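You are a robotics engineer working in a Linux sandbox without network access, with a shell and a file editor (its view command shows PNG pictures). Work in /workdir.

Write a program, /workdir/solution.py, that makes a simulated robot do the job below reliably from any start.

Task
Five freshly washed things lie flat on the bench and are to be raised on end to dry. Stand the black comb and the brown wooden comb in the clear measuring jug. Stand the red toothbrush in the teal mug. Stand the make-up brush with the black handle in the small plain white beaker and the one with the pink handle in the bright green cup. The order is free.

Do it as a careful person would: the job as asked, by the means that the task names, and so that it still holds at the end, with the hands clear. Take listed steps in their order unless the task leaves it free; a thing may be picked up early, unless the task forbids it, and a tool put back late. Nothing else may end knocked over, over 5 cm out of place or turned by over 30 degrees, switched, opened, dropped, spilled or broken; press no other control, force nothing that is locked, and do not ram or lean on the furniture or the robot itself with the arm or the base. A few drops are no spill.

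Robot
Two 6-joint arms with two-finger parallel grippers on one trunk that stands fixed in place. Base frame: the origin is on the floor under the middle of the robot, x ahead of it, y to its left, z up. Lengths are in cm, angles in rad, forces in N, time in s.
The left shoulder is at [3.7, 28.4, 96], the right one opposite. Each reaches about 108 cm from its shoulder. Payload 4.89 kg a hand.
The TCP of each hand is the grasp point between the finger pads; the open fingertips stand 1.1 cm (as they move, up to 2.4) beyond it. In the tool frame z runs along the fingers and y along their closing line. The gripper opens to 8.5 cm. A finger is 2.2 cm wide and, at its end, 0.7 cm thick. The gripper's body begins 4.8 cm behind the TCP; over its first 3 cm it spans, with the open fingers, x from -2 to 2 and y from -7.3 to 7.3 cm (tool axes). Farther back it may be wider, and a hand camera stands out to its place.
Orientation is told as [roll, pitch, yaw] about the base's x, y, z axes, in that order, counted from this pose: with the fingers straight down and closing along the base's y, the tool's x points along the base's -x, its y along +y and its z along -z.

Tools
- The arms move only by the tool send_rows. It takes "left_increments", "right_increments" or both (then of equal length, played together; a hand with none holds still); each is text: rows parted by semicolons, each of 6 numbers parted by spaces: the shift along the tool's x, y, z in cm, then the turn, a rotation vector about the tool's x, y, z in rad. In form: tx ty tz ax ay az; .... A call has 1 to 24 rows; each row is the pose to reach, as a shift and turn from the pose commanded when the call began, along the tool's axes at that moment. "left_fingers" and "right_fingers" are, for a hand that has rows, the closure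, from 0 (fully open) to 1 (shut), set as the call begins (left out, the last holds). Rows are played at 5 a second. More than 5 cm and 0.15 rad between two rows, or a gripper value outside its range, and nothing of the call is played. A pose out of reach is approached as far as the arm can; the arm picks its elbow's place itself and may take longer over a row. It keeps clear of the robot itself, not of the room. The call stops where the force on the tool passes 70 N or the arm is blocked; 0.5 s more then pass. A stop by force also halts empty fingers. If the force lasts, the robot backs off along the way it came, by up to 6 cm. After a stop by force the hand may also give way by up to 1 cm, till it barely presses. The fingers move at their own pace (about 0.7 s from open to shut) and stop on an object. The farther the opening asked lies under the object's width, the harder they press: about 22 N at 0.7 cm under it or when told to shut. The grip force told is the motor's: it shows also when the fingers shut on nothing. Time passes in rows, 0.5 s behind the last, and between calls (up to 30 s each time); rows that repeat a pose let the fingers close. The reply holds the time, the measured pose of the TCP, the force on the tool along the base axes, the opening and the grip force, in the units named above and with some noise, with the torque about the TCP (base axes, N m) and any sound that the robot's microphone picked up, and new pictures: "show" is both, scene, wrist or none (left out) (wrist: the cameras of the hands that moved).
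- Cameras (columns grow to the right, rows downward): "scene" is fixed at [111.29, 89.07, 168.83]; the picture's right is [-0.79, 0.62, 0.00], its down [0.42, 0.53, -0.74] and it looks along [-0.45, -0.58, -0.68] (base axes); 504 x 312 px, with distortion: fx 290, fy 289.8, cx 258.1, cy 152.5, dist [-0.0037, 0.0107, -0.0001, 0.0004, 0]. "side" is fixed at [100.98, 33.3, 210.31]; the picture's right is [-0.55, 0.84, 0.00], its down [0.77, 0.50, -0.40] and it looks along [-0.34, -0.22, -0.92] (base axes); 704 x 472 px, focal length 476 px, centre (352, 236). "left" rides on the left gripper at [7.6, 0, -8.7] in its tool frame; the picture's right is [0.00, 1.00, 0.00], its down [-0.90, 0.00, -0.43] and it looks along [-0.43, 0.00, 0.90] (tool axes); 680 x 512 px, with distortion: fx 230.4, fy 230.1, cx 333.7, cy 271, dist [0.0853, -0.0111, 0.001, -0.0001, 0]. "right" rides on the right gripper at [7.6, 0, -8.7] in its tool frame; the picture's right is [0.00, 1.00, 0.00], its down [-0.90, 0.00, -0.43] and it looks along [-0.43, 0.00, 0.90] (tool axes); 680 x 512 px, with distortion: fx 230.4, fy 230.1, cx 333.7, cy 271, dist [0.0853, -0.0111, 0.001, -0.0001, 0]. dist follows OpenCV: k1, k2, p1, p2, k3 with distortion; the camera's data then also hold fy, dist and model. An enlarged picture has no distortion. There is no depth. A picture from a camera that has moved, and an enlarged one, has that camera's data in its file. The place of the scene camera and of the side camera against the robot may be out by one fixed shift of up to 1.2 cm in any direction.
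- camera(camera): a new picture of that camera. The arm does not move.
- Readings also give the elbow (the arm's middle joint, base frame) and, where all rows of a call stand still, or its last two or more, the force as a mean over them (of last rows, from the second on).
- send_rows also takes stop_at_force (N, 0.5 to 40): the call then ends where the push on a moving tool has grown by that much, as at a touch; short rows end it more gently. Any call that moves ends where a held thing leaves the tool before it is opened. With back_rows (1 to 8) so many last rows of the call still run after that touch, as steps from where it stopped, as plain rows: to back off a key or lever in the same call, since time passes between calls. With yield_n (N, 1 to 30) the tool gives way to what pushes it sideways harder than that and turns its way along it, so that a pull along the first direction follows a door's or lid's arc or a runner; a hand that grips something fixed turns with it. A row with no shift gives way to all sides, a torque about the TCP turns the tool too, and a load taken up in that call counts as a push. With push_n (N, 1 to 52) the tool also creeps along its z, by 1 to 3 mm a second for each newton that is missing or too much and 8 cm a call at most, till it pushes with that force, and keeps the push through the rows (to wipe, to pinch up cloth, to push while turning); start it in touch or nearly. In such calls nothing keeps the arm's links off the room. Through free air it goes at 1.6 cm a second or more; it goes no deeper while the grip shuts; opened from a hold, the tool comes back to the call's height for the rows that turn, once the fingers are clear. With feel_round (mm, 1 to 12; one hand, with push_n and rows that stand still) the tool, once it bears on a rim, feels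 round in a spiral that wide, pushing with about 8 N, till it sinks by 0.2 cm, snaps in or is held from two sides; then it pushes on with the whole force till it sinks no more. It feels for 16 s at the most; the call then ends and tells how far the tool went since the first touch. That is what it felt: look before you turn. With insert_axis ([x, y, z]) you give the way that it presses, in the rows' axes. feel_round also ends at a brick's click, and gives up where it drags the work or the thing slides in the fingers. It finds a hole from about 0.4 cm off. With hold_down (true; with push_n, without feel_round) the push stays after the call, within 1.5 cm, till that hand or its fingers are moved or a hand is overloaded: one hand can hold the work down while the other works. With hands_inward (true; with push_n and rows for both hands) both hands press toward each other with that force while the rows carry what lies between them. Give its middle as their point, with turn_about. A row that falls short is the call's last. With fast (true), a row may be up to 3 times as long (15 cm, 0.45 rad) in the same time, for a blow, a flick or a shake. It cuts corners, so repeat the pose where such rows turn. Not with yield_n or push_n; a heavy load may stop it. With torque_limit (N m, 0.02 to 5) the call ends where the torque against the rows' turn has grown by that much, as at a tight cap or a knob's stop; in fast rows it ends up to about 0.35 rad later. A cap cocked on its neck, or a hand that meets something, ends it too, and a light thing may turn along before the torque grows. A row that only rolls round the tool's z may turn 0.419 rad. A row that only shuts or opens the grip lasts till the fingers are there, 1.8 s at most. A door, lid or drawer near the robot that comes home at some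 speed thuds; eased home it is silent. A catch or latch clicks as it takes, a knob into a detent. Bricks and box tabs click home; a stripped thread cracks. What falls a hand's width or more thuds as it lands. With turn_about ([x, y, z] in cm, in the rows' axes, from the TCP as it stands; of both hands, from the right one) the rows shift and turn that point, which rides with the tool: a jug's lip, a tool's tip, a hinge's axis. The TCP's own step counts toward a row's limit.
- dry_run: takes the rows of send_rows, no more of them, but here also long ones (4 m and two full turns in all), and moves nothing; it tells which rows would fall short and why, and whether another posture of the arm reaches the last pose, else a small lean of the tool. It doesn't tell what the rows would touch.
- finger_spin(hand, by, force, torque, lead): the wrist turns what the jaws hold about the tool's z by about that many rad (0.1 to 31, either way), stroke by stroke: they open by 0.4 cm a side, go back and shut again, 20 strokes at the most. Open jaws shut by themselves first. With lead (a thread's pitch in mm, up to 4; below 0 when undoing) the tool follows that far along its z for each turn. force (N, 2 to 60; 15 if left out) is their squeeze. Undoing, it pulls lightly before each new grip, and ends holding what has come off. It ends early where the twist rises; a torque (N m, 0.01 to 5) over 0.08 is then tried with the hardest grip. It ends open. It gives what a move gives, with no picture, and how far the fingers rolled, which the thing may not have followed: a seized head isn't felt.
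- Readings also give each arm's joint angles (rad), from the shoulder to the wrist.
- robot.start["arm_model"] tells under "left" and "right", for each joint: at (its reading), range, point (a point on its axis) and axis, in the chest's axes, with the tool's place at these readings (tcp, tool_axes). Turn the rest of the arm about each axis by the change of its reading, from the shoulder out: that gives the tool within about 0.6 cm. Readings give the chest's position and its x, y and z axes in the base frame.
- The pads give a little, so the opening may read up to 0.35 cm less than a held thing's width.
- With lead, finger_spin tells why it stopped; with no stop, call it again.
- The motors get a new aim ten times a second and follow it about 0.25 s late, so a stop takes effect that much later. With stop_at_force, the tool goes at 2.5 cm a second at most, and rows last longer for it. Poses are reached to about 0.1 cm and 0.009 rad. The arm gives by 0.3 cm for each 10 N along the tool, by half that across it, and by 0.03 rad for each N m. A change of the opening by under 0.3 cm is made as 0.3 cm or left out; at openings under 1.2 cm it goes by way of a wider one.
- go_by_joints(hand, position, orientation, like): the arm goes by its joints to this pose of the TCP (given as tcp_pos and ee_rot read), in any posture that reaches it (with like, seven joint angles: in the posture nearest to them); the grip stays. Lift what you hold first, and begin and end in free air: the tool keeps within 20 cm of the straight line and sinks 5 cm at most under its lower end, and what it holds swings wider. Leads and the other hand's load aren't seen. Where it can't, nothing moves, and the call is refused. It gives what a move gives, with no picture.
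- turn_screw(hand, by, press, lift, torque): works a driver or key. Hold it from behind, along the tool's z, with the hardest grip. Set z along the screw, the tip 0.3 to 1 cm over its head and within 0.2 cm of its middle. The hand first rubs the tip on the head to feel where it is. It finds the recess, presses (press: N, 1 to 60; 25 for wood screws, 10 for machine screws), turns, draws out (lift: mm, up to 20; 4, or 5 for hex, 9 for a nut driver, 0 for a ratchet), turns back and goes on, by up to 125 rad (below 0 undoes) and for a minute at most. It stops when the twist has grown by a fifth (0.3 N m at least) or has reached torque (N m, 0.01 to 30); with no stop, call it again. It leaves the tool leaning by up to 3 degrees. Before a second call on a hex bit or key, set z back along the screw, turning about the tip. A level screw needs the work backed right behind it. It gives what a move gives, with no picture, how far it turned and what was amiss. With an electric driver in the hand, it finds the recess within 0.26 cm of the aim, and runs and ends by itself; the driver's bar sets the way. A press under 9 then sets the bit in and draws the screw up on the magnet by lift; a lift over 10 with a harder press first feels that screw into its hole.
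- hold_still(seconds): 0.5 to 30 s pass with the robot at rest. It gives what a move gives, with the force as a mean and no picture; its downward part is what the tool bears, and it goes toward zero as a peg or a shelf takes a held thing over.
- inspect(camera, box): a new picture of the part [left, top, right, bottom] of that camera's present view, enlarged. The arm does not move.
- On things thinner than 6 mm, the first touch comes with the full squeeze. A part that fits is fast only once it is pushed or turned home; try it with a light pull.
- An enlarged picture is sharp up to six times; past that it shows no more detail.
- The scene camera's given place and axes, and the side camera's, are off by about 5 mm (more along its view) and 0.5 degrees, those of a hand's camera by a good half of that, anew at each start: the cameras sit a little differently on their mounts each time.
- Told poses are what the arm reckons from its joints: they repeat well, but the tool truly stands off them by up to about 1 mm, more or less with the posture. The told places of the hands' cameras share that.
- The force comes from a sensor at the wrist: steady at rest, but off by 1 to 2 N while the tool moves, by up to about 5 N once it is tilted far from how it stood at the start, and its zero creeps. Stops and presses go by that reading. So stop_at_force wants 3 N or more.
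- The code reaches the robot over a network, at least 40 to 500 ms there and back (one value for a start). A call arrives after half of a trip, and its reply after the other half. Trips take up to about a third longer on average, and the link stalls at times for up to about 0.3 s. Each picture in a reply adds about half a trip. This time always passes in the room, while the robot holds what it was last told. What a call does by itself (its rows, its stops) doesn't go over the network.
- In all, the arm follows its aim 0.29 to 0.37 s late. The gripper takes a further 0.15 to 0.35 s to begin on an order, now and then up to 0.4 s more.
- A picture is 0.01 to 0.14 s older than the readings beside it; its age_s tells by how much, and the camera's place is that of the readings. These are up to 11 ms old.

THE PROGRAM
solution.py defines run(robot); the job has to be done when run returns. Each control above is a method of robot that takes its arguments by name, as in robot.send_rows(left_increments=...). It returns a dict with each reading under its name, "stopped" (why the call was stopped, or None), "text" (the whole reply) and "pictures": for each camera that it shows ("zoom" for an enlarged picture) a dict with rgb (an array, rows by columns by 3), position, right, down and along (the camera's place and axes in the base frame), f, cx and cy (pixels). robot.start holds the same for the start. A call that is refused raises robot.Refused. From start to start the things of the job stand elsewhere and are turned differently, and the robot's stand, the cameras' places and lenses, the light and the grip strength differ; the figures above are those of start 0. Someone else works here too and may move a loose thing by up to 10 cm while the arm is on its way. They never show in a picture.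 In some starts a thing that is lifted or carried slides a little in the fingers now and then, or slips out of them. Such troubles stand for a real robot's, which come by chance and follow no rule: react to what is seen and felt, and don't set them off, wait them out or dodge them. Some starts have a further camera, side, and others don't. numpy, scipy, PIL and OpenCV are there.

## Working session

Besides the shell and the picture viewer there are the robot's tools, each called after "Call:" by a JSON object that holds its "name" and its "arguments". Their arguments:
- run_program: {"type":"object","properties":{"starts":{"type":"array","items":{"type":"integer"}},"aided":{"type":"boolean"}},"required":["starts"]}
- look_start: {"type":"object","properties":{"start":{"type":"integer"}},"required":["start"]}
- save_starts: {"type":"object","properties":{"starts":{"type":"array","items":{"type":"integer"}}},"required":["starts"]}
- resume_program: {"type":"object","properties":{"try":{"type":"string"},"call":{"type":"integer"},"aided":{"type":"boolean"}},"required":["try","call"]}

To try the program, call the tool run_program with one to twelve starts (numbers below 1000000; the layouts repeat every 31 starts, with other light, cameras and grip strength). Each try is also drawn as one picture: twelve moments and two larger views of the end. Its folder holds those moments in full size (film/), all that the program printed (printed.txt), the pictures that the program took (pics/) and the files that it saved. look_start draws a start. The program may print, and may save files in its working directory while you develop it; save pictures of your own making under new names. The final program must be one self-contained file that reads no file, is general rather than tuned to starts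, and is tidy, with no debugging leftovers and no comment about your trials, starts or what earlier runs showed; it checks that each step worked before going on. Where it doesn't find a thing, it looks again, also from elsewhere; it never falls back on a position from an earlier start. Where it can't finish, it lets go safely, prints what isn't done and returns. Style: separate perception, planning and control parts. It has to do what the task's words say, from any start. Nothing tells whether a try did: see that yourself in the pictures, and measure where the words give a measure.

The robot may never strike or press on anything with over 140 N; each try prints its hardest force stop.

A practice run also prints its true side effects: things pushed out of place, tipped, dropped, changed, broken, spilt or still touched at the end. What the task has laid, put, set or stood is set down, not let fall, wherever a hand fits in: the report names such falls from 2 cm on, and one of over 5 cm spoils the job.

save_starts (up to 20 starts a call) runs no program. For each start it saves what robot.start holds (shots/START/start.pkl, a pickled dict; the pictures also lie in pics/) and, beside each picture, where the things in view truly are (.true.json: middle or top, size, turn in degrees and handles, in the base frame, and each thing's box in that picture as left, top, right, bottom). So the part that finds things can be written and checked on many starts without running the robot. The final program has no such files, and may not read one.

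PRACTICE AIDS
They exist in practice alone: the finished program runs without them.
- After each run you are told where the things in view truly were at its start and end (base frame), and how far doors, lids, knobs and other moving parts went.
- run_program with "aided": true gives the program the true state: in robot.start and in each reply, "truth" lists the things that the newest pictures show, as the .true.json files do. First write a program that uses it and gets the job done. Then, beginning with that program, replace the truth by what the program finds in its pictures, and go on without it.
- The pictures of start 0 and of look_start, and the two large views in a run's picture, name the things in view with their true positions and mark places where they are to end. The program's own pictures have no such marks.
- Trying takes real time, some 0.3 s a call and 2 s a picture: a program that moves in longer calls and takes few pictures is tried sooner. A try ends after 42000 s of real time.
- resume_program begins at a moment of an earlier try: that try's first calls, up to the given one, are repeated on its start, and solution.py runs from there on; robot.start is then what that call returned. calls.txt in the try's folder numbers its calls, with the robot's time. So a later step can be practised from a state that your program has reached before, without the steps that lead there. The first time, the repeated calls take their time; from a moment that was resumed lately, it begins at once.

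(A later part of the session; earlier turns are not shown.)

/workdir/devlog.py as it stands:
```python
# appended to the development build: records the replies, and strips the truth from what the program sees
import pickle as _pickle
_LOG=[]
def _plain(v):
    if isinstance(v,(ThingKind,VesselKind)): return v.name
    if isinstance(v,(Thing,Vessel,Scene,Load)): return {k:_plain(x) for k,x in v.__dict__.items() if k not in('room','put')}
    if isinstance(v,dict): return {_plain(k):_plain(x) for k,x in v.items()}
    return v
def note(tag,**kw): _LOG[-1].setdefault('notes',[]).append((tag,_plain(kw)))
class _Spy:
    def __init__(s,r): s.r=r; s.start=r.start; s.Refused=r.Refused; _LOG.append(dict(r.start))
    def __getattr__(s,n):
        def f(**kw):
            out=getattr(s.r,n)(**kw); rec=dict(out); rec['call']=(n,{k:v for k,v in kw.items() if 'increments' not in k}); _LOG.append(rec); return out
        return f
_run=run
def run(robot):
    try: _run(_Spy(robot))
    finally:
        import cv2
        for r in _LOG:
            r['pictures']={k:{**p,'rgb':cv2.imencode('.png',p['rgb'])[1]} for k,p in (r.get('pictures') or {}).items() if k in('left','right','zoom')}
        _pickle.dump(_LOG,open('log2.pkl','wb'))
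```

```bash
cd /workdir && cat src/p5_job.py
```

```text
# ======================================================================================
# The job
# ======================================================================================

def look_pose(x, y, z, tilt=0.0, yaw=0.0):
    return frame([x, y, z], turn([0, -tilt, 0]) @ turn(yaw * UP) @ TOOL_DOWN)


SURVEY = (
    {"left": look_pose(68, 10, 120), "right": look_pose(68, -62, 120)},
    {"left": look_pose(68, 36, 120), "right": look_pose(68, -36, 120)},
    {"left": look_pose(68, 62, 120), "right": look_pose(68, -10, 120)},
    {"left": look_pose(89, 52, 116, 0.35, -1.57), "right": look_pose(86, -11, 116, 0.4, 1.57)},
    {"left": look_pose(87, 15, 116, 0.4, -1.57), "right": look_pose(89, -48, 116, 0.35, 1.57)},
)
PARKED = {"left": look_pose(55, 58, 122), "right": look_pose(55, -58, 122)}
ALOFT = 112.0               # from this height on a hand is over all that stands in the job
MOST_TRIES = 6              # for each thing
MOST_LOOKS = 4              # for each approach


def other(hand):
    return HANDS[1 - HANDS.index(hand)]


class Job:
    def __init__(self, robot):
        self.hands = Hands(robot)
        self.arms = {hand: Arm(robot.start, hand) for hand in HANDS}
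        self.mounts = {}        # of the cameras
        self.scene = None
        self.load = None
        self.felt = False       # whether a hand has felt for the bench's height
        self.places = {}        # over which each thing was last known to be
        self.strayed = set()    # vessels that were noticed away from their places

    # ---- Getting about ----

    def body(self, hand):
        return body_spheres(self.arms[hand], self.hands.pose(hand), self.hands.opening(hand))

    def load_of(self, hand):
        return self.load if self.load and self.load.hand == hand else None

    def bulk(self, hand, pose):
        """Spheres that fill an arm, its hand and its load at a pose."""
        body, load = body_spheres(self.arms[hand], pose, self.hands.opening(hand)), self.load_of(hand)
        return np.vstack([body, carried(pose, load.spheres())]) if load else body

    def obstacles(self, hand, others=()):
        """What a hand has to keep clear of; the other hand counts where it is and at the given poses."""
        poses = [self.hands.pose(other(hand)), *others]
        return Obstacles(self.scene, None, [self.bulk(other(hand), pose) + [0, 0, 0, 3.0] for pose in poses])

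    def way(self, hand, goal):
        """A hand's path to a goal, and its crowding."""
        start, opening = self.hands.pose(hand), self.hands.opening(hand)
        return route(self.obstacles(hand), self.arms[hand], start, goal, opening, self.load_of(hand))

    def travel(self, hand, goal, limit=CRAMPED):
        if self.hands.is_at(hand, goal):
            return
        path, crowding = self.way(hand, goal)
        if crowding > 2: print('  crowded way', hand, round(crowding, 1), limit)  #DEV
        if crowding > limit:
            raise Blocked(f"the {hand} hand has no clear way")
        arrived = self.hands.follow({hand: path}, LADEN if self.load_of(hand) else FREE)
        self.check_grip()
        if not arrived:
            print('  held up', hand, self.hands.reading['stopped'], [l[:150] for l in self.hands.reading['text'].split('\n') if 'short' in l])  #DEV
            raise Blocked(f"the {hand} hand was held up on its way")

    def go_looking(self, options):
        """Bring a hand to the cheapest of the (cost, pose, hand) options that it has a roomy way to; give that hand."""
        for _, pose, hand in sorted(options, key=lambda option: option[0]):
            with suppress(Blocked):
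                self.hands.set_jaws(hand, JAW_MAX)
                self.travel(hand, pose, ROOMY)
                return hand
        return None

    def feel(self, hand, poses, pace=CAREFUL, force=BUMP):
        """Move with a light touch; tell whether the hand got through."""
        arrived = self.hands.follow({hand: poses}, pace, stop_at_force=force)
        self.check_grip()
        if not arrived and force >= BUMP:
            print('  bump', hand, self.hands.pose(hand)[:3, 3].round(1), round(self.hands.distance(hand, poses[-1]), 1))  #DEV
            self.scene.bumps.append(self.hands.pose(hand))
        return arrived

    def check_grip(self):
        load = self.load
        if load:
            self.places[load.kind] = Thing(load.kind, self.hands.pose(load.hand) @ load.hold).middle
            if self.hands.opening(load.hand) < min(0.5 * load.width, 0.25):
                self.load = None
                note('slip', hand=load.hand, kind=load.kind)  #DEV
                raise Setback("it slipped out of the fingers")

    def withdraw(self, hand):
        """Draw an empty hand back along its fingers."""
        pose = self.hands.pose(hand)
        self.hands.move(hand, self.arms[hand].within_reach(backed(pose, 2.5)), CAREFUL)
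        self.hands.move(hand, self.arms[hand].within_reach(backed(pose, HOVER)), LADEN)

    def park(self):
        """Bring both hands straight up and then aside."""
        for hand in sorted(HANDS, key=lambda hand: self.hands.distance(hand, PARKED[hand])):
            pose = self.hands.pose(hand)
            with suppress(Blocked):
                self.travel(hand, self.arms[hand].within_reach(shifted(pose, max(ALOFT - pose[2, 3], 0) * UP)))
            self.travel(hand, PARKED[hand])
            self.hands.set_jaws(hand, JAW_MAX)

    # ---- Looking ----

    def look(self, *hands):
        reading = self.hands.pictures(hands)
        note('look', hands=hands, scene=self.scene, load=self.load)  #DEV
        self.check_grip()
        views = [View(reading, hand, self.mounts[hand]) for hand in hands]
        for view, hand in zip(views, hands):
            view.mask(self.body(other(hand)), 0.2)
        return views

    def look_around(self, place, hands=HANDS, count=3):
        """Near views of a place from several sides, taken by whichever of the given hands gets there best."""
        views = []
        for _ in range(count):
            eyes = [view.eye for view in views]
            hand = self.go_looking([(*look, hand) for hand in hands for look in plan_looks(
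                self.obstacles(hand), self.arms[hand], place, self.body(other(hand)), eyes)])
            views += self.look(hand) if hand else []
        return views

    def sweep(self):
        """Views of the whole bench from above."""
        readings = [] if self.mounts else [self.hands.reading]
        for poses in SURVEY:
            self.hands.follow({hand: [pose] for hand, pose in poses.items()}, FREE)
            readings.append(self.hands.pictures(HANDS))
            note('sweep')  #DEV
        self.hands.follow({hand: [pose] for hand, pose in PARKED.items()}, FREE)
        self.mounts = self.mounts or {hand: camera_mount(readings, hand) for hand in HANDS}
        return [View(reading, hand, self.mounts[hand]) for reading in readings[-len(SURVEY):] for hand in HANDS]

    def survey(self):
        """Find all vessels and things anew; what does not show clearly is looked for from nearer."""
        if self.scene:
            self.park()
        views = self.sweep()
        if not self.scene:
            height = bench_height(views)
            self.scene = Scene(height, bench_outline(views, height))
        scene = self.scene
        scene.take_in(views)
        scene.map_clutter(views)
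        print('survey', round(scene.height, 2), [round(v.score, 2) for v in scene.vessels.values()], [(k.name[:7], round(t.score, 2), int(scene.stands(k))) for k, t in scene.things.items()])  #DEV
        for kind in THINGS:
            thing = scene.things.get(kind)
            if kind in self.places and not scene.stands(kind) and not (thing and thing.score > PLAINLY_SEEN):
                place = (thing.middle if thing else self.places[kind]) * [1, 1, 0] + scene.height * UP
                scene.seek_fallen(self.look_around(place + 3 * UP) or views, kind, place)
                print('  fallen', kind.name, kind in scene.things and (scene.things[kind].score, scene.things[kind].middle.round(1), scene.things[kind].pose[:3, 0].round(2)))  #DEV
                self.park()
        if scene.missing():
            for place in scene.spread():
                views += self.look_around(place, count=2)
                self.park()
            scene.take_in(views, scene.missing())
        self.places.update({kind: thing.middle for kind, thing in scene.things.items()})

    def feel_bench(self, hand="right", opening=3.0):
        """Correct the height of the bench by a light touch on a bare part of it."""
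        hands, scene, self.felt = self.hands, self.scene, True
        pose = plan_probe(self.obstacles(hand), self.arms[hand], opening)
        hands.set_jaws(hand, opening)
        self.travel(hand, shifted(pose, 3 * UP))
        self.feel(hand, [shifted(pose, UP)])
        # A first stop may be a false one, so the touch is made twice.
        if not any([self.feel(hand, [shifted(pose, -1.5 * UP)], CREEP, TOUCH) for _ in range(2)]):
            print('  probe', pose[:2, 3], round(lowest_pad(hands.pose(hand), hands.opening(hand)) + PAD_GIVE, 2))  #DEV
            scene.raise_by(lowest_pad(hands.pose(hand), hands.opening(hand)) + PAD_GIVE - scene.height)
        self.withdraw(hand)

    def mind_vessels(self, views):
        """Break off a step if the views plainly show that a vessel has been moved."""
        for kind, vessel in self.scene.vessels.items():
            found = kind not in self.strayed and best_of([vessel_near(views, vessel)], VESSEL_PLAINLY_SEEN)
            if found and found.offset(vessel) > 2.5:
                self.strayed.add(kind)
                self.scene.vessels[kind] = replace(found, handles=vessel.handles)
                raise Setback(f"the {kind.name} has been moved")

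    def sight(self, hand, thing):
        """Where a thing is now, as a hand's camera shows it."""
        scene, views = self.scene, self.look(hand)
        self.mind_vessels(views)
        seen = scene.seek_near(views, thing)
        if not seen:
            raise Setback("it is no longer where it was")
        self.places[thing.kind] = seen.middle
        if seen.offset(thing) > 0.8 or seen.score < 0.7: print('  sight', round(seen.score, 2), round(seen.offset(thing), 1))  #DEV
        return seen

    # ---- Taking ----

    def approach(self, kind, detours):
        """Bring a hand's open pads round a thing, following it if it is moved; give the plan."""
        hands, scene = self.hands, self.scene
        for attempt in range(MOST_LOOKS):
            thing, plan = scene.things[kind], plan_move(scene, self.arms, kind, detours)
            if not plan:
                raise Setback("no hand can get at it")
            if plan.cost > 12 or not plan.for_standing: print('  plan', kind.name, plan.hand, plan.style.round(2), plan.for_standing, round(plan.cost))  #DEV
            hand = plan.hand
            self.travel(other(hand), PARKED[other(hand)])
            hands.set_jaws(hand, kind.width(plan.grip) + JAW_PLAY)
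            self.travel(hand, self.arms[hand].within_reach(backed(plan.grasp(thing, scene.height), HOVER)))
            seen = self.sight(hand, thing)
            if seen.offset(thing) > 1.5:
                continue
            grasp = plan.grasp(seen, scene.height)
            hands.move(hand, backed(grasp, 4), LADEN)
            try:
                if self.feel(hand, [shifted(grasp, UP)]) and self.sight(hand, seen).offset(seen) < 1.2 \
                        and self.touch_down(plan, kind, 0.3 + 0.2 * attempt):
                    return plan
            except Setback:
                self.withdraw(hand)
                raise
            self.withdraw(hand)
        raise Setback("the hand did not get round it")

    def touch_down(self, plan, kind, allowance):
        """Lower the pads until they rest beside a thing; tell whether they got deep enough round it."""
        hands, scene, hand = self.hands, self.scene, plan.hand
        grasp = plan.grasp(scene.things[kind], scene.height)
        on_bench = lowest_pad(grasp, hands.opening(hand)) < scene.height + 0.4
        hands.move(hand, shifted(grasp, 0.5 * UP), CAREFUL)
        for _ in range(2):
            self.feel(hand, [shifted(grasp, -0.7 * on_bench * UP)], CREEP, TOUCH)
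            rise = lowest_pad(hands.pose(hand), hands.opening(hand)) + PAD_GIVE - scene.height  #DEV
            self.log += f" t{rise:+.2f}"  #DEV
            if hands.pose(hand)[2, 3] < grasp[2, 3] + allowance:
                if on_bench:
                    hands.move(hand, shifted(hands.pose(hand), 0.14 * UP), CREEP)
                return True
        scene.bumps.append(hands.pose(hand))
        return False

    def take(self, kind, detours):
        """Pinch a thing and lift it clear; give the plan."""
        hands, scene = self.hands, self.scene
        plan = self.approach(kind, detours)
        hand = plan.hand
        hands.set_jaws(hand, 0)
        thing, pose = scene.things[kind], hands.pose(hand)
        load = pinched(hand, thing, pose, plan.grip)
        if not max(0.25, load.width - 0.7) < hands.opening(hand) < load.width + 0.7:
            print('  width', hands.opening(hand))  #DEV
            scene.bumps.append(pose)
            hands.set_jaws(hand, load.width + JAW_PLAY)
            self.withdraw(hand)
            raise Setback("the fingers missed it")
        self.load = load
        del scene.things[kind]
        scene.put.discard(kind)
        self.feel(hand, [shifted(pose, 1.5 * UP)])
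        for vessel in scene.vessels.values():
            if np.linalg.norm(thing.ends - vessel.centre, axis=1).min() < vessel.kind.base:
                self.feel(hand, [shifted(pose, (vessel.kind.height + OVER_RIM) * UP)])
        self.travel(hand, self.arms[hand].within_reach(shifted(hands.pose(hand), 3 * UP)))
        return plan

    # ---- Putting ----

    def post_watcher(self, goal):
        """Bring the idle hand's camera to where it sees the held thing go to its goal."""
        hand, watcher = self.load.hand, other(self.load.hand)
        over, there = goal.tool(self.load, goal.entry), goal.tool(self.load)
        poses = [*self.way(hand, over)[0][::3], over, there, backed(there, HOVER)]
        screens = np.vstack([body_spheres(self.arms[hand], pose, self.load.width) for pose in poses[-3:]])
        target = goal.pose[:3, 3] + (goal.entry - 1) * UP
        looks = plan_looks(self.obstacles(watcher, poses), self.arms[watcher], target, screens, facing=over[:3, 1])
        if not looks or looks[0][0] > 10: print('  watcher', looks and round(looks[0][0], 1))  #DEV
        self.go_looking([(*look, watcher) for look in looks])

    def hold_is_steady(self, views):
        """Tell whether the held thing still sits in the fingers as was thought; if not, note how it does."""
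        load, tool = self.load, self.hands.pose(self.load.hand)
        seen = best_of([refit_held(views, load, tool, self.scene.vessels.values())], HELD_SEEN)
        self.log += f" h{seen.score if seen else 0:.2f} {seen.offset(Thing(load.kind, tool @ load.hold)) if seen else 0:.1f}"  #DEV
        if not seen or seen.offset(Thing(load.kind, tool @ load.hold)) < 1.0:
            return True
        self.load = replace(load, hold=np.linalg.inv(tool) @ seen.pose)
        return False

    def vessel_is_there(self, views, trusted):
        """Tell whether the held thing's vessel stands where it did; if it does not show, whether it is trusted to."""
        load = self.load
        vessel = self.scene.vessels[load.kind.vessel]
        for view in views:
            view.mask(carried(self.hands.pose(load.hand), load.spheres()), 0.3)
        found = vessel_near(views, vessel)
        self.log += f" v{found.score if found else 0:.2f} {found.offset(vessel) if found else 0:.1f}"  #DEV
        return found.offset(vessel) < 1.2 if found else trusted

    def refind_vessel(self):
        kind = self.load.kind.vessel
        vessel = self.scene.vessels[kind]
        views = self.look_around(vessel.centre + vessel.kind.height / 2 * UP, [other(self.load.hand)])
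        self.scene.seek_vessel(views, kind)
        if kind not in self.scene.vessels:
            self.scene.vessels[kind] = vessel
            raise Setback(f"the {kind.name} is no longer where it was")
        print('  vessel moved', (self.scene.vessels[kind].centre - vessel.centre).round(1), self.scene.vessels[kind].score)  #DEV

    def lower(self, goal, views, trusted):
        """Lower the held thing to its goal while its vessel stays in place; tell whether it got there."""
        hand, tool = self.load.hand, partial(goal.tool, self.load)
        if not (self.vessel_is_there(views, trusted) and self.feel(hand, [tool(goal.entry - OVER_RIM - 2)])):
            return False
        if not self.vessel_is_there(self.look(*HANDS), trusted):
            return False
        if not self.feel(hand, [tool(0.8)]):
            return self.hands.distance(hand, tool(0.8)) < 1.2
        self.feel(hand, [shifted(tool(), 0.5 * UP)])
        self.feel(hand, [tool()], CREEP, TOUCH)
        return True

    def insert(self):
        """Bring the held thing over its vessel and down to the floor, watching both."""
        hand, kind, refound = self.load.hand, self.load.kind, False
        for _ in range(MOST_LOOKS):
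            goals = standing_goals(kind, self.scene.vessels[kind.vessel])
            goal = plan_placing(Obstacles(self.scene), self.arms[hand], self.load, goals)
            if not goal:
                raise Setback("it cannot be stood up as it is held")
            self.post_watcher(goal)
            over = goal.tool(self.load, goal.entry)
            try:
                self.travel(hand, over, ROOMY)
            except Blocked:
                self.travel(other(hand), PARKED[other(hand)])
                self.travel(hand, over)
                self.post_watcher(goal)
            views = self.look(*HANDS)
            if self.hold_is_steady(views):
                if self.lower(goal, views, refound):
                    return
                self.feel(hand, [over])
                self.refind_vessel()
                refound = True
        raise Setback("it did not go in")

    def let_go(self):
        load, self.load = self.load, None
        self.scene.things[load.kind] = Thing(load.kind, self.hands.pose(load.hand) @ load.hold)
        self.hands.set_jaws(load.hand, load.width + JAW_PLAY)
        self.withdraw(load.hand)

    def lay_down(self):
        """Put the held thing flat on a free part of the bench."""
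        load, hand = self.load, self.load.hand
        self.travel(other(hand), PARKED[other(hand)])
        obstacles = self.obstacles(hand)
        goal = plan_placing(obstacles, self.arms[hand], load, lying_goals(obstacles, load.kind, self.places[load.kind]))
        if not goal:
            raise Setback("there is no room to lay it down")
        self.travel(hand, goal.tool(load, goal.entry))
        if self.feel(hand, [goal.tool(load, 0.8)]):
            self.feel(hand, [goal.tool(load, -0.2)], CREEP, TOUCH)
        self.let_go()
        self.scene.things[load.kind].score = 1.0

    def stand(self, kind):
        """Stand one thing in its vessel, and see that it stands."""
        scene, detours = self.scene, 0
        self.log = kind.name[:7]  #DEV
        while not self.take(kind, detours).for_standing:
            self.lay_down()
            detours += 1
            if detours > 2:
                raise Setback("it cannot be taken near its head")
        self.insert()
        self.let_go()
        scene.put.add(kind)
        if not scene.seek_standing(self.look(*HANDS), kind):
            raise Setback("it does not show in its vessel")
        print(self.log, 'st %.2f' % scene.things[kind].score)  #DEV

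    def free_hands(self):
        """Get rid of a load gently: on a free place if that can be done, else on whatever is under it."""
        if self.load:
            with suppress(Setback):
                self.lay_down()
        if self.load:
            pose = self.hands.pose(self.load.hand)
            down = shifted(pose, (self.scene.height - pose[2, 3]) * UP)
            self.hands.move(self.load.hand, down, CAREFUL, stop_at_force=TOUCH)
            self.let_go()

    def work(self):
        """Stand up what can be stood up, until a survey finds nothing more to do."""
        tries, surveyed = dict.fromkeys(THINGS, 0), False
        for _ in range(3 * MOST_TRIES * len(THINGS)):
            try:
                if not surveyed:
                    self.free_hands()
                    self.survey()
                    surveyed, fresh = True, True
                if not self.felt:
                    self.feel_bench()
                waiting = [kind for kind in THINGS if kind in self.scene.things and kind.vessel in self.scene.vessels
                           and not self.scene.stands(kind) and tries[kind] < MOST_TRIES]
                if not waiting:
                    if fresh:
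                        return
                    surveyed = False
                    continue
                kind, fresh = min(waiting, key=lambda kind: tries[kind] // 2), False
                tries[kind] += 1
                self.stand(kind)
            except Setback as setback:
                print(getattr(self, 'log', ''))  #DEV
                print(f"Setback: {setback}. Looking at the bench again.")
                surveyed = False

    def finish(self):
        """Leave the hands empty and clear; give the things that were not seen standing."""
        if not self.scene:
            return THINGS
        for step in (self.free_hands, self.park):
            try:
                step()
            except Setback as setback:
                print(f"The hands may not be clear: {setback}.")
        return [kind for kind in THINGS if not self.scene.stands(kind)]


def run(robot):
    job = Job(robot)
    try:
        job.work()
    except Exception as error:      # whatever has gone wrong, the hands still have to be emptied
        import traceback; traceback.print_exc()  #DEV
        print(f"The work was broken off: {error!r}.")
    undone = job.finish()
    for kind in undone:
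        print(f"Not done: the {kind.name} is not seen standing in the {kind.vessel.name}.")
    if not undone:
        print("All five things are seen standing in their vessels.")
```

```bash
cd /workdir && cat src/p0_base.py src/p1_models.py src/p4_control.py
```

```text
"""Stand two combs, a toothbrush and two make-up brushes in their vessels.

Each thing is pinched near its head by a hand that leans over that head, turned
upright, and set down handle first so that it leans on the vessel's rim.

Parts: descriptions, perception (hand cameras only), planning, control, the job.
Lengths are in cm and angles in rad; places are in the base frame.
"""
from contextlib import suppress
from dataclasses import dataclass, field, replace
from functools import cache, partial
from itertools import product

import cv2
import numpy as np
from scipy import ndimage
from scipy.spatial.distance import cdist
from scipy.spatial.transform import Rotation, Slerp

HANDS = ("left", "right")
UP = np.array([0.0, 0.0, 1.0])
TOOL_DOWN = np.diag([-1.0, 1.0, -1.0])


def unit(v):
    v = np.asarray(v, float)
    return v / np.maximum(np.linalg.norm(v, axis=-1, keepdims=True), 1e-9)


def heading(angle):
    """Level unit vectors at the given compass angles."""
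    angle = np.asarray(angle, float)
    return np.stack([np.cos(angle), np.sin(angle), np.zeros_like(angle)], -1)


def compass(step):
    """Angles all round, so many degrees apart."""
    return np.radians(np.arange(0, 360, step))


def turn(vector):
    """Rotation matrices of rotation vectors, of any leading shape."""
    vector = np.asarray(vector, float)
    return Rotation.from_rotvec(vector.reshape(-1, 3)).as_matrix().reshape(vector.shape + (3,))


def frame(position, axes):
    """4x4 poses from positions and 3x3 matrices whose columns are the axes."""
    shape = np.broadcast_shapes(np.shape(position)[:-1], np.shape(axes)[:-2])
    pose = np.zeros(shape + (4, 4))
    pose[..., :3, :3], pose[..., :3, 3], pose[..., 3, 3] = axes, position, 1.0
    return pose


def transform(pose, points):
    """Points (n, 3) carried by poses (..., 4, 4), as (..., n, 3)."""
    return points @ np.swapaxes(pose[..., :3, :3], -1, -2) + pose[..., None, :3, 3]


def shifted(pose, offset):
    return frame(pose[..., :3, 3] + offset, pose[..., :3, :3])


def swung(pose, turns, pivot):
    """A pose after each of some turns about a point."""
    return frame(pivot + turns @ (pose[:3, 3] - pivot), turns @ pose[:3, :3])


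def combos(*values):
    """Every combination of the given values, one per row."""
    return np.stack(np.meshgrid(*values, indexing="ij"), -1).reshape(-1, len(values))


def tool_pose(reading, hand):
    axes = Rotation.from_euler("xyz", reading[hand + "_ee_rot"]).as_matrix() @ TOOL_DOWN
    return frame(np.array(reading[hand + "_tcp_pos"], float), axes)


# ======================================================================================
# Descriptions: what the vessels, the things and the hand are like
# ======================================================================================

BENCH_HEIGHTS = np.arange(78.0, 94.0, 0.25)    # the bench top is measured within this range
AREA = np.array([[42.0, -92.0], [118.0, 88.0]])  # the level region that is searched
RELIEF_CELL = 0.5


@dataclass(frozen=True)
class VesselKind:
    """An open cone. Radii are outer ones; a clear vessel has a handle and a spout."""
    name: str
    colour: str
    base: float
    rim: float
    height: float
    wall: float = 0.3
    floor: float = 0.5

    @property
    def clear(self):
        return self.colour == "tint"


JUG = VesselKind("clear measuring jug", "tint", 4.9, 5.95, 14.5, 0.25, 0.4)
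MUG = VesselKind("teal mug", "teal", 3.0, 3.6, 10.0)
CUP = VesselKind("bright green cup", "green", 3.3, 4.0, 7.5)
BEAKER = VesselKind("white beaker", "white", 2.7, 3.2, 8.0)
VESSELS = (MUG, CUP, BEAKER, JUG)
JUG_HANDLE = np.array([[5.9, 13.0], [8.8, 13.0], [9.6, 12.4], [9.6, 3.0]])  # (radius, height)


@dataclass(frozen=True)
class ThingKind:
    """A long thing. Its own x runs from the handle's end (the foot) to the head."""
    name: str
    vessel: VesselKind
    outline: tuple      # (x, least y, greatest y) as it lies
    parts: tuple        # (from x, to x, colour); the first is the handle
    level: float        # height of its axis as it lies
    grips: tuple        # x of the places where it is pinched to be stood up
    slope: float = 0.0  # rise of its axis toward the head as it lies
    roll: int = 0       # degrees by which the jaws may be rolled about it and still reach under its axis
    flat: bool = False  # flat things show either face

    @property
    def length(self):
        return self.outline[-1][0]

    def edges(self, x):
        knots = np.array(self.outline)
        return np.interp(x, knots[:, 0], knots[:, 1]), np.interp(x, knots[:, 0], knots[:, 2])

    def width(self, x):
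        low, high = self.edges(x)
        return high - low


def comb(name, colour, length, grips):
    half = length / 2
    outline = ((0, -1.4, 0.5), (half - 2, -1.4, -0.05), (half, -1.4, -0.45),
               (half + 0.1, -1.4, 1.4), (length, -1.4, 1.4))
    parts = ((0, half, colour), (half, length, colour))
    return ThingKind(name, JUG, outline, parts, 0.25, grips, flat=True)


def make_up_brush(name, colour, vessel):
    radii = ((0, 0.4), (8.4, 0.75), (10.9, 0.8), (13.0, 1.1), (14.3, 0.9), (14.8, 0.3))
    parts = ((0, 8.4, colour), (8.7, 10.6, "metal"), (10.9, 14.8, "hair"))
    return ThingKind(name, vessel, tuple((x, -r, r) for x, r in radii), parts, 0.9, (9.9,), slope=0.02, roll=12)


def toothbrush(name, colour, vessel):
    radii = ((0, 0.4), (7, 0.7), (9.9, 0.58), (10, 0.3), (15.1, 0.3), (15.2, 0.55), (18, 0.55))
    parts = ((0, 10, colour), (10, 15.1, colour), (15.3, 18, "bristle"))
    return ThingKind(name, vessel, tuple((x, -r, r) for x, r in radii), parts, 0.45, (13.0,))


THINGS = (      # short ones first: they are less in the way once they stand
    make_up_brush("black make-up brush", "black", BEAKER),
    make_up_brush("pink make-up brush", "pink", CUP),
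    toothbrush("red toothbrush", "red", MUG),
    comb("black comb", "black", 19.0, (16.0, 17.2)),
    comb("brown comb", "brown", 24.0, (17.0, 18.5, 20.0)),
)


def chain(start, end, radius, count):
    """Spheres (x, y, z, radius) along a line; the ends may have a leading shape."""
    share = np.linspace(0, 1, count)[:, None]
    centres = np.asarray(start)[..., None, :] * (1 - share) + np.asarray(end)[..., None, :] * share
    return np.concatenate([centres, np.full(centres.shape[:-1] + (1,), radius)], -1)


def carried(poses, spheres):
    """Spheres of a moving frame at each of its poses."""
    centres = transform(poses, spheres[:, :3])
    return np.concatenate([centres, np.broadcast_to(spheres[:, 3:], centres.shape[:-1] + (1,))], -1)


@dataclass
class Vessel:
    kind: VesselKind
    centre: np.ndarray      # of its underside
    handles: tuple = ()     # compass angles at which its handle may be
    score: float = 0.0

    def fittings(self):
        """Spheres that fill the handle and the spout."""
        spheres = [np.zeros((0, 4))]
        for out in heading(self.handles):
            knots = self.centre + JUG_HANDLE[:, :1] * out + JUG_HANDLE[:, 1:] * UP
            spout = self.centre - self.kind.rim * out + (self.kind.height - 1.0) * UP
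            spheres += [chain(knots[0], knots[1], 1.2, 3), chain(knots[2], knots[3], 1.2, 8), np.r_[spout, 1.3]]
        return np.vstack(spheres)

    def offset(self, other):
        return float(np.linalg.norm(self.centre - other.centre))

    def hides(self, eye, points):
        """Whether the vessel's wall stands between an eye above it and the points."""
        kind, place = self.kind, points - self.centre
        ray = (eye - points) * (kind.height - place[..., 2:]) / np.maximum(eye[2] - points[..., 2:], 0.1)
        nearest = np.clip(-(place * ray)[..., :2].sum(-1) / ((ray[..., :2] ** 2).sum(-1) + 1e-9), 0, 1)

        def outside(at):
            return np.hypot(at[..., 0], at[..., 1]) - kind.base - (kind.rim - kind.base) * at[..., 2] / kind.height

        crossed = np.where(outside(place) < 0, outside(place + ray) > -kind.wall,
                           np.minimum(outside(place + nearest[..., None] * ray), outside(place + ray)) < 0.2)
        return crossed & (place[..., 2] < kind.height)

    @property
    def mouth(self):
        return self.centre + self.kind.height * UP


@dataclass
class Thing:
    kind: ThingKind
    pose: np.ndarray        # its own frame, with the origin at the foot
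    score: float = 0.0

    def point(self, x):
        return self.pose[:3, 3] + np.multiply.outer(x, self.pose[:3, 0])

    @property
    def middle(self):
        return self.point(self.kind.length / 2)

    @property
    def ends(self):
        return self.point(np.array([0, self.kind.length]))

    def spheres(self):
        return carried(self.pose, thing_spheres(self.kind))

    def coincides(self, other):
        """Whether most of it lies where another thing does."""
        return np.median(cdist(self.spheres()[:, :3], other.spheres()[:, :3]).min(1)) < 0.9

    def offset(self, other):
        """How far its ends lie from those of another sighting, at the most."""
        return float(np.linalg.norm(self.ends - other.ends, axis=1).max())


@dataclass
class Load:
    """A thing in a hand."""
    hand: str
    kind: ThingKind
    hold: np.ndarray        # the thing's pose in the tool frame
    width: float            # between the pads

    def spheres(self):
        return carried(self.hold, thing_spheres(self.kind))


def thing_spheres(kind):
    """Spheres that fill a thing, in its own frame."""
    x = np.linspace(0.4, kind.length - 0.4, int(kind.length))
    low, high = kind.edges(x)
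    if kind.flat:
        return np.vstack([np.c_[x, y, 0 * x, 0 * x + 0.35] for y in (low + 0.3, high - 0.3)])
    return np.c_[x, 0 * x, 0 * x, high]


JAW_MAX = 8.5
PAD_HALF_WIDTH = 1.1
PAD_THICKNESS = 0.75
PAD_GIVE = 0.05             # by which the hand gives at a light touch
CAMERA_PLACE = np.array([7.6, 0, -8.7])
CAMERA_SPHERES = np.array([[8.3, 0, -10.0, 2.4], [6.5, 0, -12.0, 1.6], [4.5, 0, -13.0, 1.6]])


def fingertip(opening):
    """How far the fingertips stand beyond the TCP: they swing forward as the jaws shut."""
    return 1.1 + np.sqrt(5.75 ** 2 - (opening / 2 - 0.55) ** 2) - 4.4


def pad_spheres(opening):
    tip, y = fingertip(opening), (opening + PAD_THICKNESS) / 2
    centres = combos([-0.7, 0, 0.7], [-y, y], tip - np.array([0.4, 1.1, 1.9, 2.7]))
    return np.c_[centres, np.full(len(centres), 0.45)]


def gripper_spheres(opening):
    """Spheres that fill the gripper behind its pads, in the tool frame."""
    tip, half, shut = fingertip(opening), opening / 2, 1 - opening / JAW_MAX
    knuckle = (6.2 - 0.65 * shut ** 2, -8.8 + 2.4 * shut)
    links = (((half + 0.8, tip - 1.8), (half + 0.9, tip - 3.6), 0.65, 0.3, 3),
             ((half + 1.0, tip - 4.4), (half + 2.5, tip - 5.1), 0.8, 0.6, 2),
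             ((half + 2.6, tip - 5.3), knuckle, 0.85, 0.5, 5),
             ((half + 0.8, tip - 4.5), (1.6, -7.5), 0.9, 1.1, 4))
    parts = [chain([x, side * a[0], a[1]], [x, side * b[0], b[1]], radius, count)
             for a, b, radius, spread, count in links
             for side in (-1, 1) for x in (-spread, spread)]
    parts.append(chain([0, -3.2, -8.3], [0, 3.2, -8.3], 2.0, 4))
    parts.append(chain([0, 0, -11.0], [0, 0, -14.0], 3.9, 2))
    parts.append(combos([-4.3], [-0.8, 0.8], [-9.2, -10.8], [1.35]))    # the plug, opposite the camera
    return np.vstack(parts)


def hand_spheres(opening):
    return np.vstack([pad_spheres(opening), gripper_spheres(opening), CAMERA_SPHERES])

# ======================================================================================
# Control
# ======================================================================================

MOST_ROWS = 24
SETTLING_ROWS = 2
TURN_PER_CM = 0.03          # a turn of this many rad takes as long as a shift of 1 cm
FREE, LADEN, CAREFUL, CREEP = 3.4, 2.2, 0.5, 0.08   # paces, in cm per row
BUMP, TOUCH = 7.0, 4.0      # forces that end a careful move and a feeling move


class Setback(Exception):
    """A step did not work out."""


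class Blocked(Setback):
    """A hand did not get where it was to go."""


def paced(path, pace):
    """A path's poses, one for each row of the given pace, with a gentle start and end."""
    turns = Rotation.from_matrix(path[:, :3, :3])
    steps = np.maximum(np.linalg.norm(np.diff(path[:, :3, 3], axis=0), axis=1),
                       (turns[:-1].inv() * turns[1:]).magnitude() / TURN_PER_CM)
    marks = np.r_[0, np.cumsum(steps + 1e-6)]
    weights = np.r_[0.5, np.ones(int(marks[-1] / pace)), 0.5]
    at = np.minimum(marks[-1] * np.cumsum(weights) / weights.sum(), marks[-1])
    positions = np.stack([np.interp(at, marks, path[:, axis, 3]) for axis in range(3)], -1)
    return frame(positions, Slerp(marks, turns)(at).as_matrix())


class Hands:
    """Plays paths of tool poses on the robot and keeps its newest reading."""

    def __init__(self, robot):
        self.robot, self.reading = robot, robot.start

    def pose(self, hand):
        return tool_pose(self.reading, hand)

    def opening(self, hand):
        return float(np.clip(self.reading[hand + "_grip_width"], 0, JAW_MAX))

    def pictures(self, hands):
        self.play({hand: self.pose(hand)[None] for hand in hands}, show="wrist")
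        return self.reading

    def play(self, poses, **options):
        for hand, path in poses.items():
            local = np.linalg.inv(self.pose(hand)) @ path
            rows = np.c_[local[:, :3, 3], Rotation.from_matrix(local[:, :3, :3]).as_rotvec()]
            options[hand + "_increments"] = "; ".join(" ".join(f"{value:.4f}" for value in row) for row in rows)
        try:
            self.reading = self.robot.send_rows(**options)
        except self.robot.Refused as refusal:
            raise Blocked(f"a move was refused: {refusal}") from refusal

    def follow(self, paths, pace, **options):
        """Move hands through their poses, together; tell whether they got through without a stop."""
        paths = {hand: paced(np.array([self.pose(hand), *path]), pace) for hand, path in paths.items()}
        count = max(map(len, paths.values()))
        for rows in np.array_split(np.arange(count), -(-count // (MOST_ROWS - SETTLING_ROWS))):
            rows = np.r_[rows, [rows[-1]] * SETTLING_ROWS]
            self.play({hand: path[np.minimum(rows, len(path) - 1)] for hand, path in paths.items()}, **options)
            if self.reading["stopped"] or any(self.distance(hand, path[min(rows[-1], len(path) - 1)]) > 1.5
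                                              for hand, path in paths.items()):
                return False
        return True

    def distance(self, hand, pose):
        return float(np.linalg.norm(self.pose(hand)[:3, 3] - pose[:3, 3]))

    def is_at(self, hand, pose):
        return self.distance(hand, pose) < 0.3 and np.allclose(self.pose(hand)[:3, :3], pose[:3, :3], atol=0.02)

    def move(self, hand, pose, pace, **options):
        return self.follow({hand: [pose]}, pace, **options)

    def set_jaws(self, hand, opening):
        if abs(self.opening(hand) - opening) > 0.25:
            self.play({hand: np.array([self.pose(hand)] * 5)}, **{hand + "_fingers": 1 - opening / JAW_MAX})
```

```bash
cd /workdir && cat t55.py t56.py t50.py; ls scenes; cat build.py ed.py
```

```text
import sys; part=int(sys.argv[1]); N=int(sys.argv[2]); sys.argv=['x']
from t50 import *
rng=np.random.default_rng(part+10); lays=sorted(int(f.split('/')[-1][:-4]) for f in glob.glob('/workdir/scenes/*.pkl'))
t0=time.time(); n=0; nd=0
while time.time()-t0<N:
    lay=rng.choice(lays); sc,arms=load_scene(lay); i=rng.integers(5); k=THINGS[i]
    for q in THINGS[:i]:
        g=standing_goals(q,sc.vessels[q.vessel]); j=np.argmin(g.cost+rng.random(len(g.cost))*.01+3*np.linalg.norm(g.pose[:,:2,0]-[.2,-.05],axis=1)); sc.things[q]=Thing(q,g.pose[j])
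    off=heading(rng.uniform(0,7))*rng.uniform(4,10); what='thing' if rng.random()<0.7 else 'vessel'
    if what=='thing':
        th=Thing(k,shifted(sc.things[k].pose,off)); S=th.spheres()
        if Obstacles(sc,k).gaps(S)<0.3 or (sc.clutter(S[:,:3])-S[:,3]).min()<0.3 or inset(sc.outline,S[:,:3]).min()<1: continue
        sc.things[k]=th; at=th.middle
    else:
        if i==4: continue
        v=sc.vessels.pop(k.vessel); v=replace(v,centre=v.centre+off); S=np.array([np.r_[v.centre+UP*z,v.kind.rim] for z in (1,4)])
        if Obstacles(sc).gaps(S)<0.3 or (sc.clutter(S[:,:3])-S[:,3]).min()<0.3 or inset(sc.outline,S[:,:3]).min()<v.kind.base: continue
        sc.vessels[k.vessel]=v; at=v.centre
    n+=1; seq=[]; ok=False
    for det in range(3):
        p=plan_move(sc,arms,k,det)
        if not p: seq.append('NONE'); break
        seq.append('%s%s%.0f'%(p.hand[0],'' if p.for_standing else 'D',p.cost))
        if p.for_standing: ok=p.cost<16; break
        if p.cost>14: seq.append('!')
        th=sc.things[k]; ld=pinched(p.hand,th,p.grasp(th,sc.height),p.grip); ob=Obstacles(sc,k)
        g=plan_placing(ob,arms[p.hand],ld,lying_goals(ob,k,th.middle)); sc.things[k]=Thing(k,g.tool(ld)@ld.hold); seq.append('(%.0f)'%np.linalg.norm(sc.things[k].middle-th.middle))
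    nd+=len(seq)>1
    if not ok or '!' in seq or len(seq)>3: print(lay,k.name[:8],what,off[:2].round(1),'at',at[:2].round(),' '.join(seq),flush=True)
print('cases',n,'detours',nd)
import sys; sys.argv=['x']
from t50 import *
def show(sc,arms,k):
    for det in range(3):
        th=sc.things[k]; ob=Obstacles(sc,k); st,lk=grasp_styles(th,True); T=grasp_poses(th,st,sc.height)
        print('at',th.middle.round(1),'heading',np.degrees(np.arctan2(th.pose[1,0],th.pose[0,0])).round())
        for h,a in arms.items():
            for cam in (0,1):
                m=((st[:,3]>0)==cam)&(st[:,2]==0); pl=[plan_placing(ob,a,pinched(h,th,t,s[0]),standing_goals(k,sc.vessels[k.vessel])) for t,s in zip(T[m],st[m])]
                print('  ',h,cam,'slack',a.slack(T[m]).round(),'roll',a.roll(T[m])[3].round(1),'obst',ob.cost(a,T[m],2.5).round(),'place',[p and round(float(p.cost)) for p in pl])
        p=plan_move(sc,arms,k,det)
        if p.for_standing or det==1: break
        ld=pinched(p.hand,th,p.grasp(th,sc.height),p.grip); g=plan_placing(ob,arms[p.hand],ld,lying_goals(ob,k,th.middle)); sc.things[k]=Thing(k,g.tool(ld)@ld.hold)
sc,arms=load_scene(25); k=THINGS[2]; del sc.things[THINGS[0]],sc.things[THINGS[1]]
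sc.things[k]=Thing(k,shifted(sc.things[k].pose,np.array([5.8,-3.7,0]))); print(sc.vessels[MUG].centre); show(sc,arms,k)
sc,arms=load_scene(14); k=THINGS[0]; sc.vessels[BEAKER].centre+=[-3.9,-8.9,0]; print({v.kind.name:v.centre.round() for v in sc.vessels.values()}); show(sc,arms,k)
exec(open('/workdir/lg.py').read())
def load_scene(lay):
    H,o,V,T,room,st=pickle.load(open(f'/workdir/scenes/{lay}.pkl','rb'))
    sc=Scene(H,o,{KN[k]:Vessel(KN[k],c,h) for k,(c,h) in V.items()},{KN[k]:Thing(KN[k],p) for k,p in T.items()},room.astype(np.float32))
    return sc,{h:Arm(st,h) for h in HANDS}
if __name__=='__main__':
  for lay in sorted(int(f.split('/')[-1][:-4]) for f in glob.glob('/workdir/scenes/*.pkl'))[int(sys.argv[1])::2]:
    sc,arms=load_scene(lay); out=[]
    for k in THINGS:
        p=plan_move(sc,arms,k,0)
        out.append('%s%s%2.0f/%4.1f'%(p.hand[0],' ' if p.for_standing else 'D',np.degrees(p.style[1]),p.cost) if p else 'none')
        if p and p.for_standing:
            th=sc.things[k]; ld=pinched(p.hand,th,p.grasp(th,sc.height),p.grip); g=plan_placing(Obstacles(sc,k),arms[p.hand],ld,standing_goals(k,sc.vessels[k.vessel]))
            sc.things[k]=Thing(k,g.pose)
        else: del sc.things[k]
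    print(lay,'edge %.0f'%sc.outline[:,0].min(),' | '.join(out),flush=True)
0.pkl
1.pkl
10.pkl
11.pkl
12.pkl
13.pkl
14.pkl
15.pkl
17.pkl
18.pkl
19.pkl
2.pkl
23.pkl
24.pkl
25.pkl
26.pkl
27.pkl
28.pkl
29.pkl
3.pkl
30.pkl
4.pkl
5.pkl
6.pkl
7.pkl
8.pkl
9.pkl
relief0.p
relief1.p
relief13.p
relief14.p
relief26.p
relief3.p
relief4.p
relief9.p
import sys,glob,re
s='\n\n\n'.join(open(f).read().strip('\n') for f in sorted(glob.glob('/workdir/src/p*.py')))+'\n'
if 'final' in sys.argv:
    s=''.join(l for l in s.splitlines(True) if not l.rstrip().endswith('#DEV'))
else: s+='\n'+open('/workdir/devlog.py').read()
open('/workdir/solution.py','w').write(s); compile(s,'s','exec'); print(len(s.splitlines()),'lines')
class Ed:
    def __init__(s,p): s.p=f'/workdir/src/{p}.py'; s.s=open(s.p).read()
    def rep(s,a,b):
        assert s.s.count(a)==1,(s.s.count(a),a); s.s=s.s.replace(a,b); return s
    def between(s,a,b,new):
        i=s.s.index(a); j=s.s.index(b,i) if b else len(s.s); s.s=s.s[:i]+new+s.s[j:]; return s
    def __enter__(s): return s
    def __exit__(s,t,*a):
        if t is None: open(s.p,'w').write(s.s)
```

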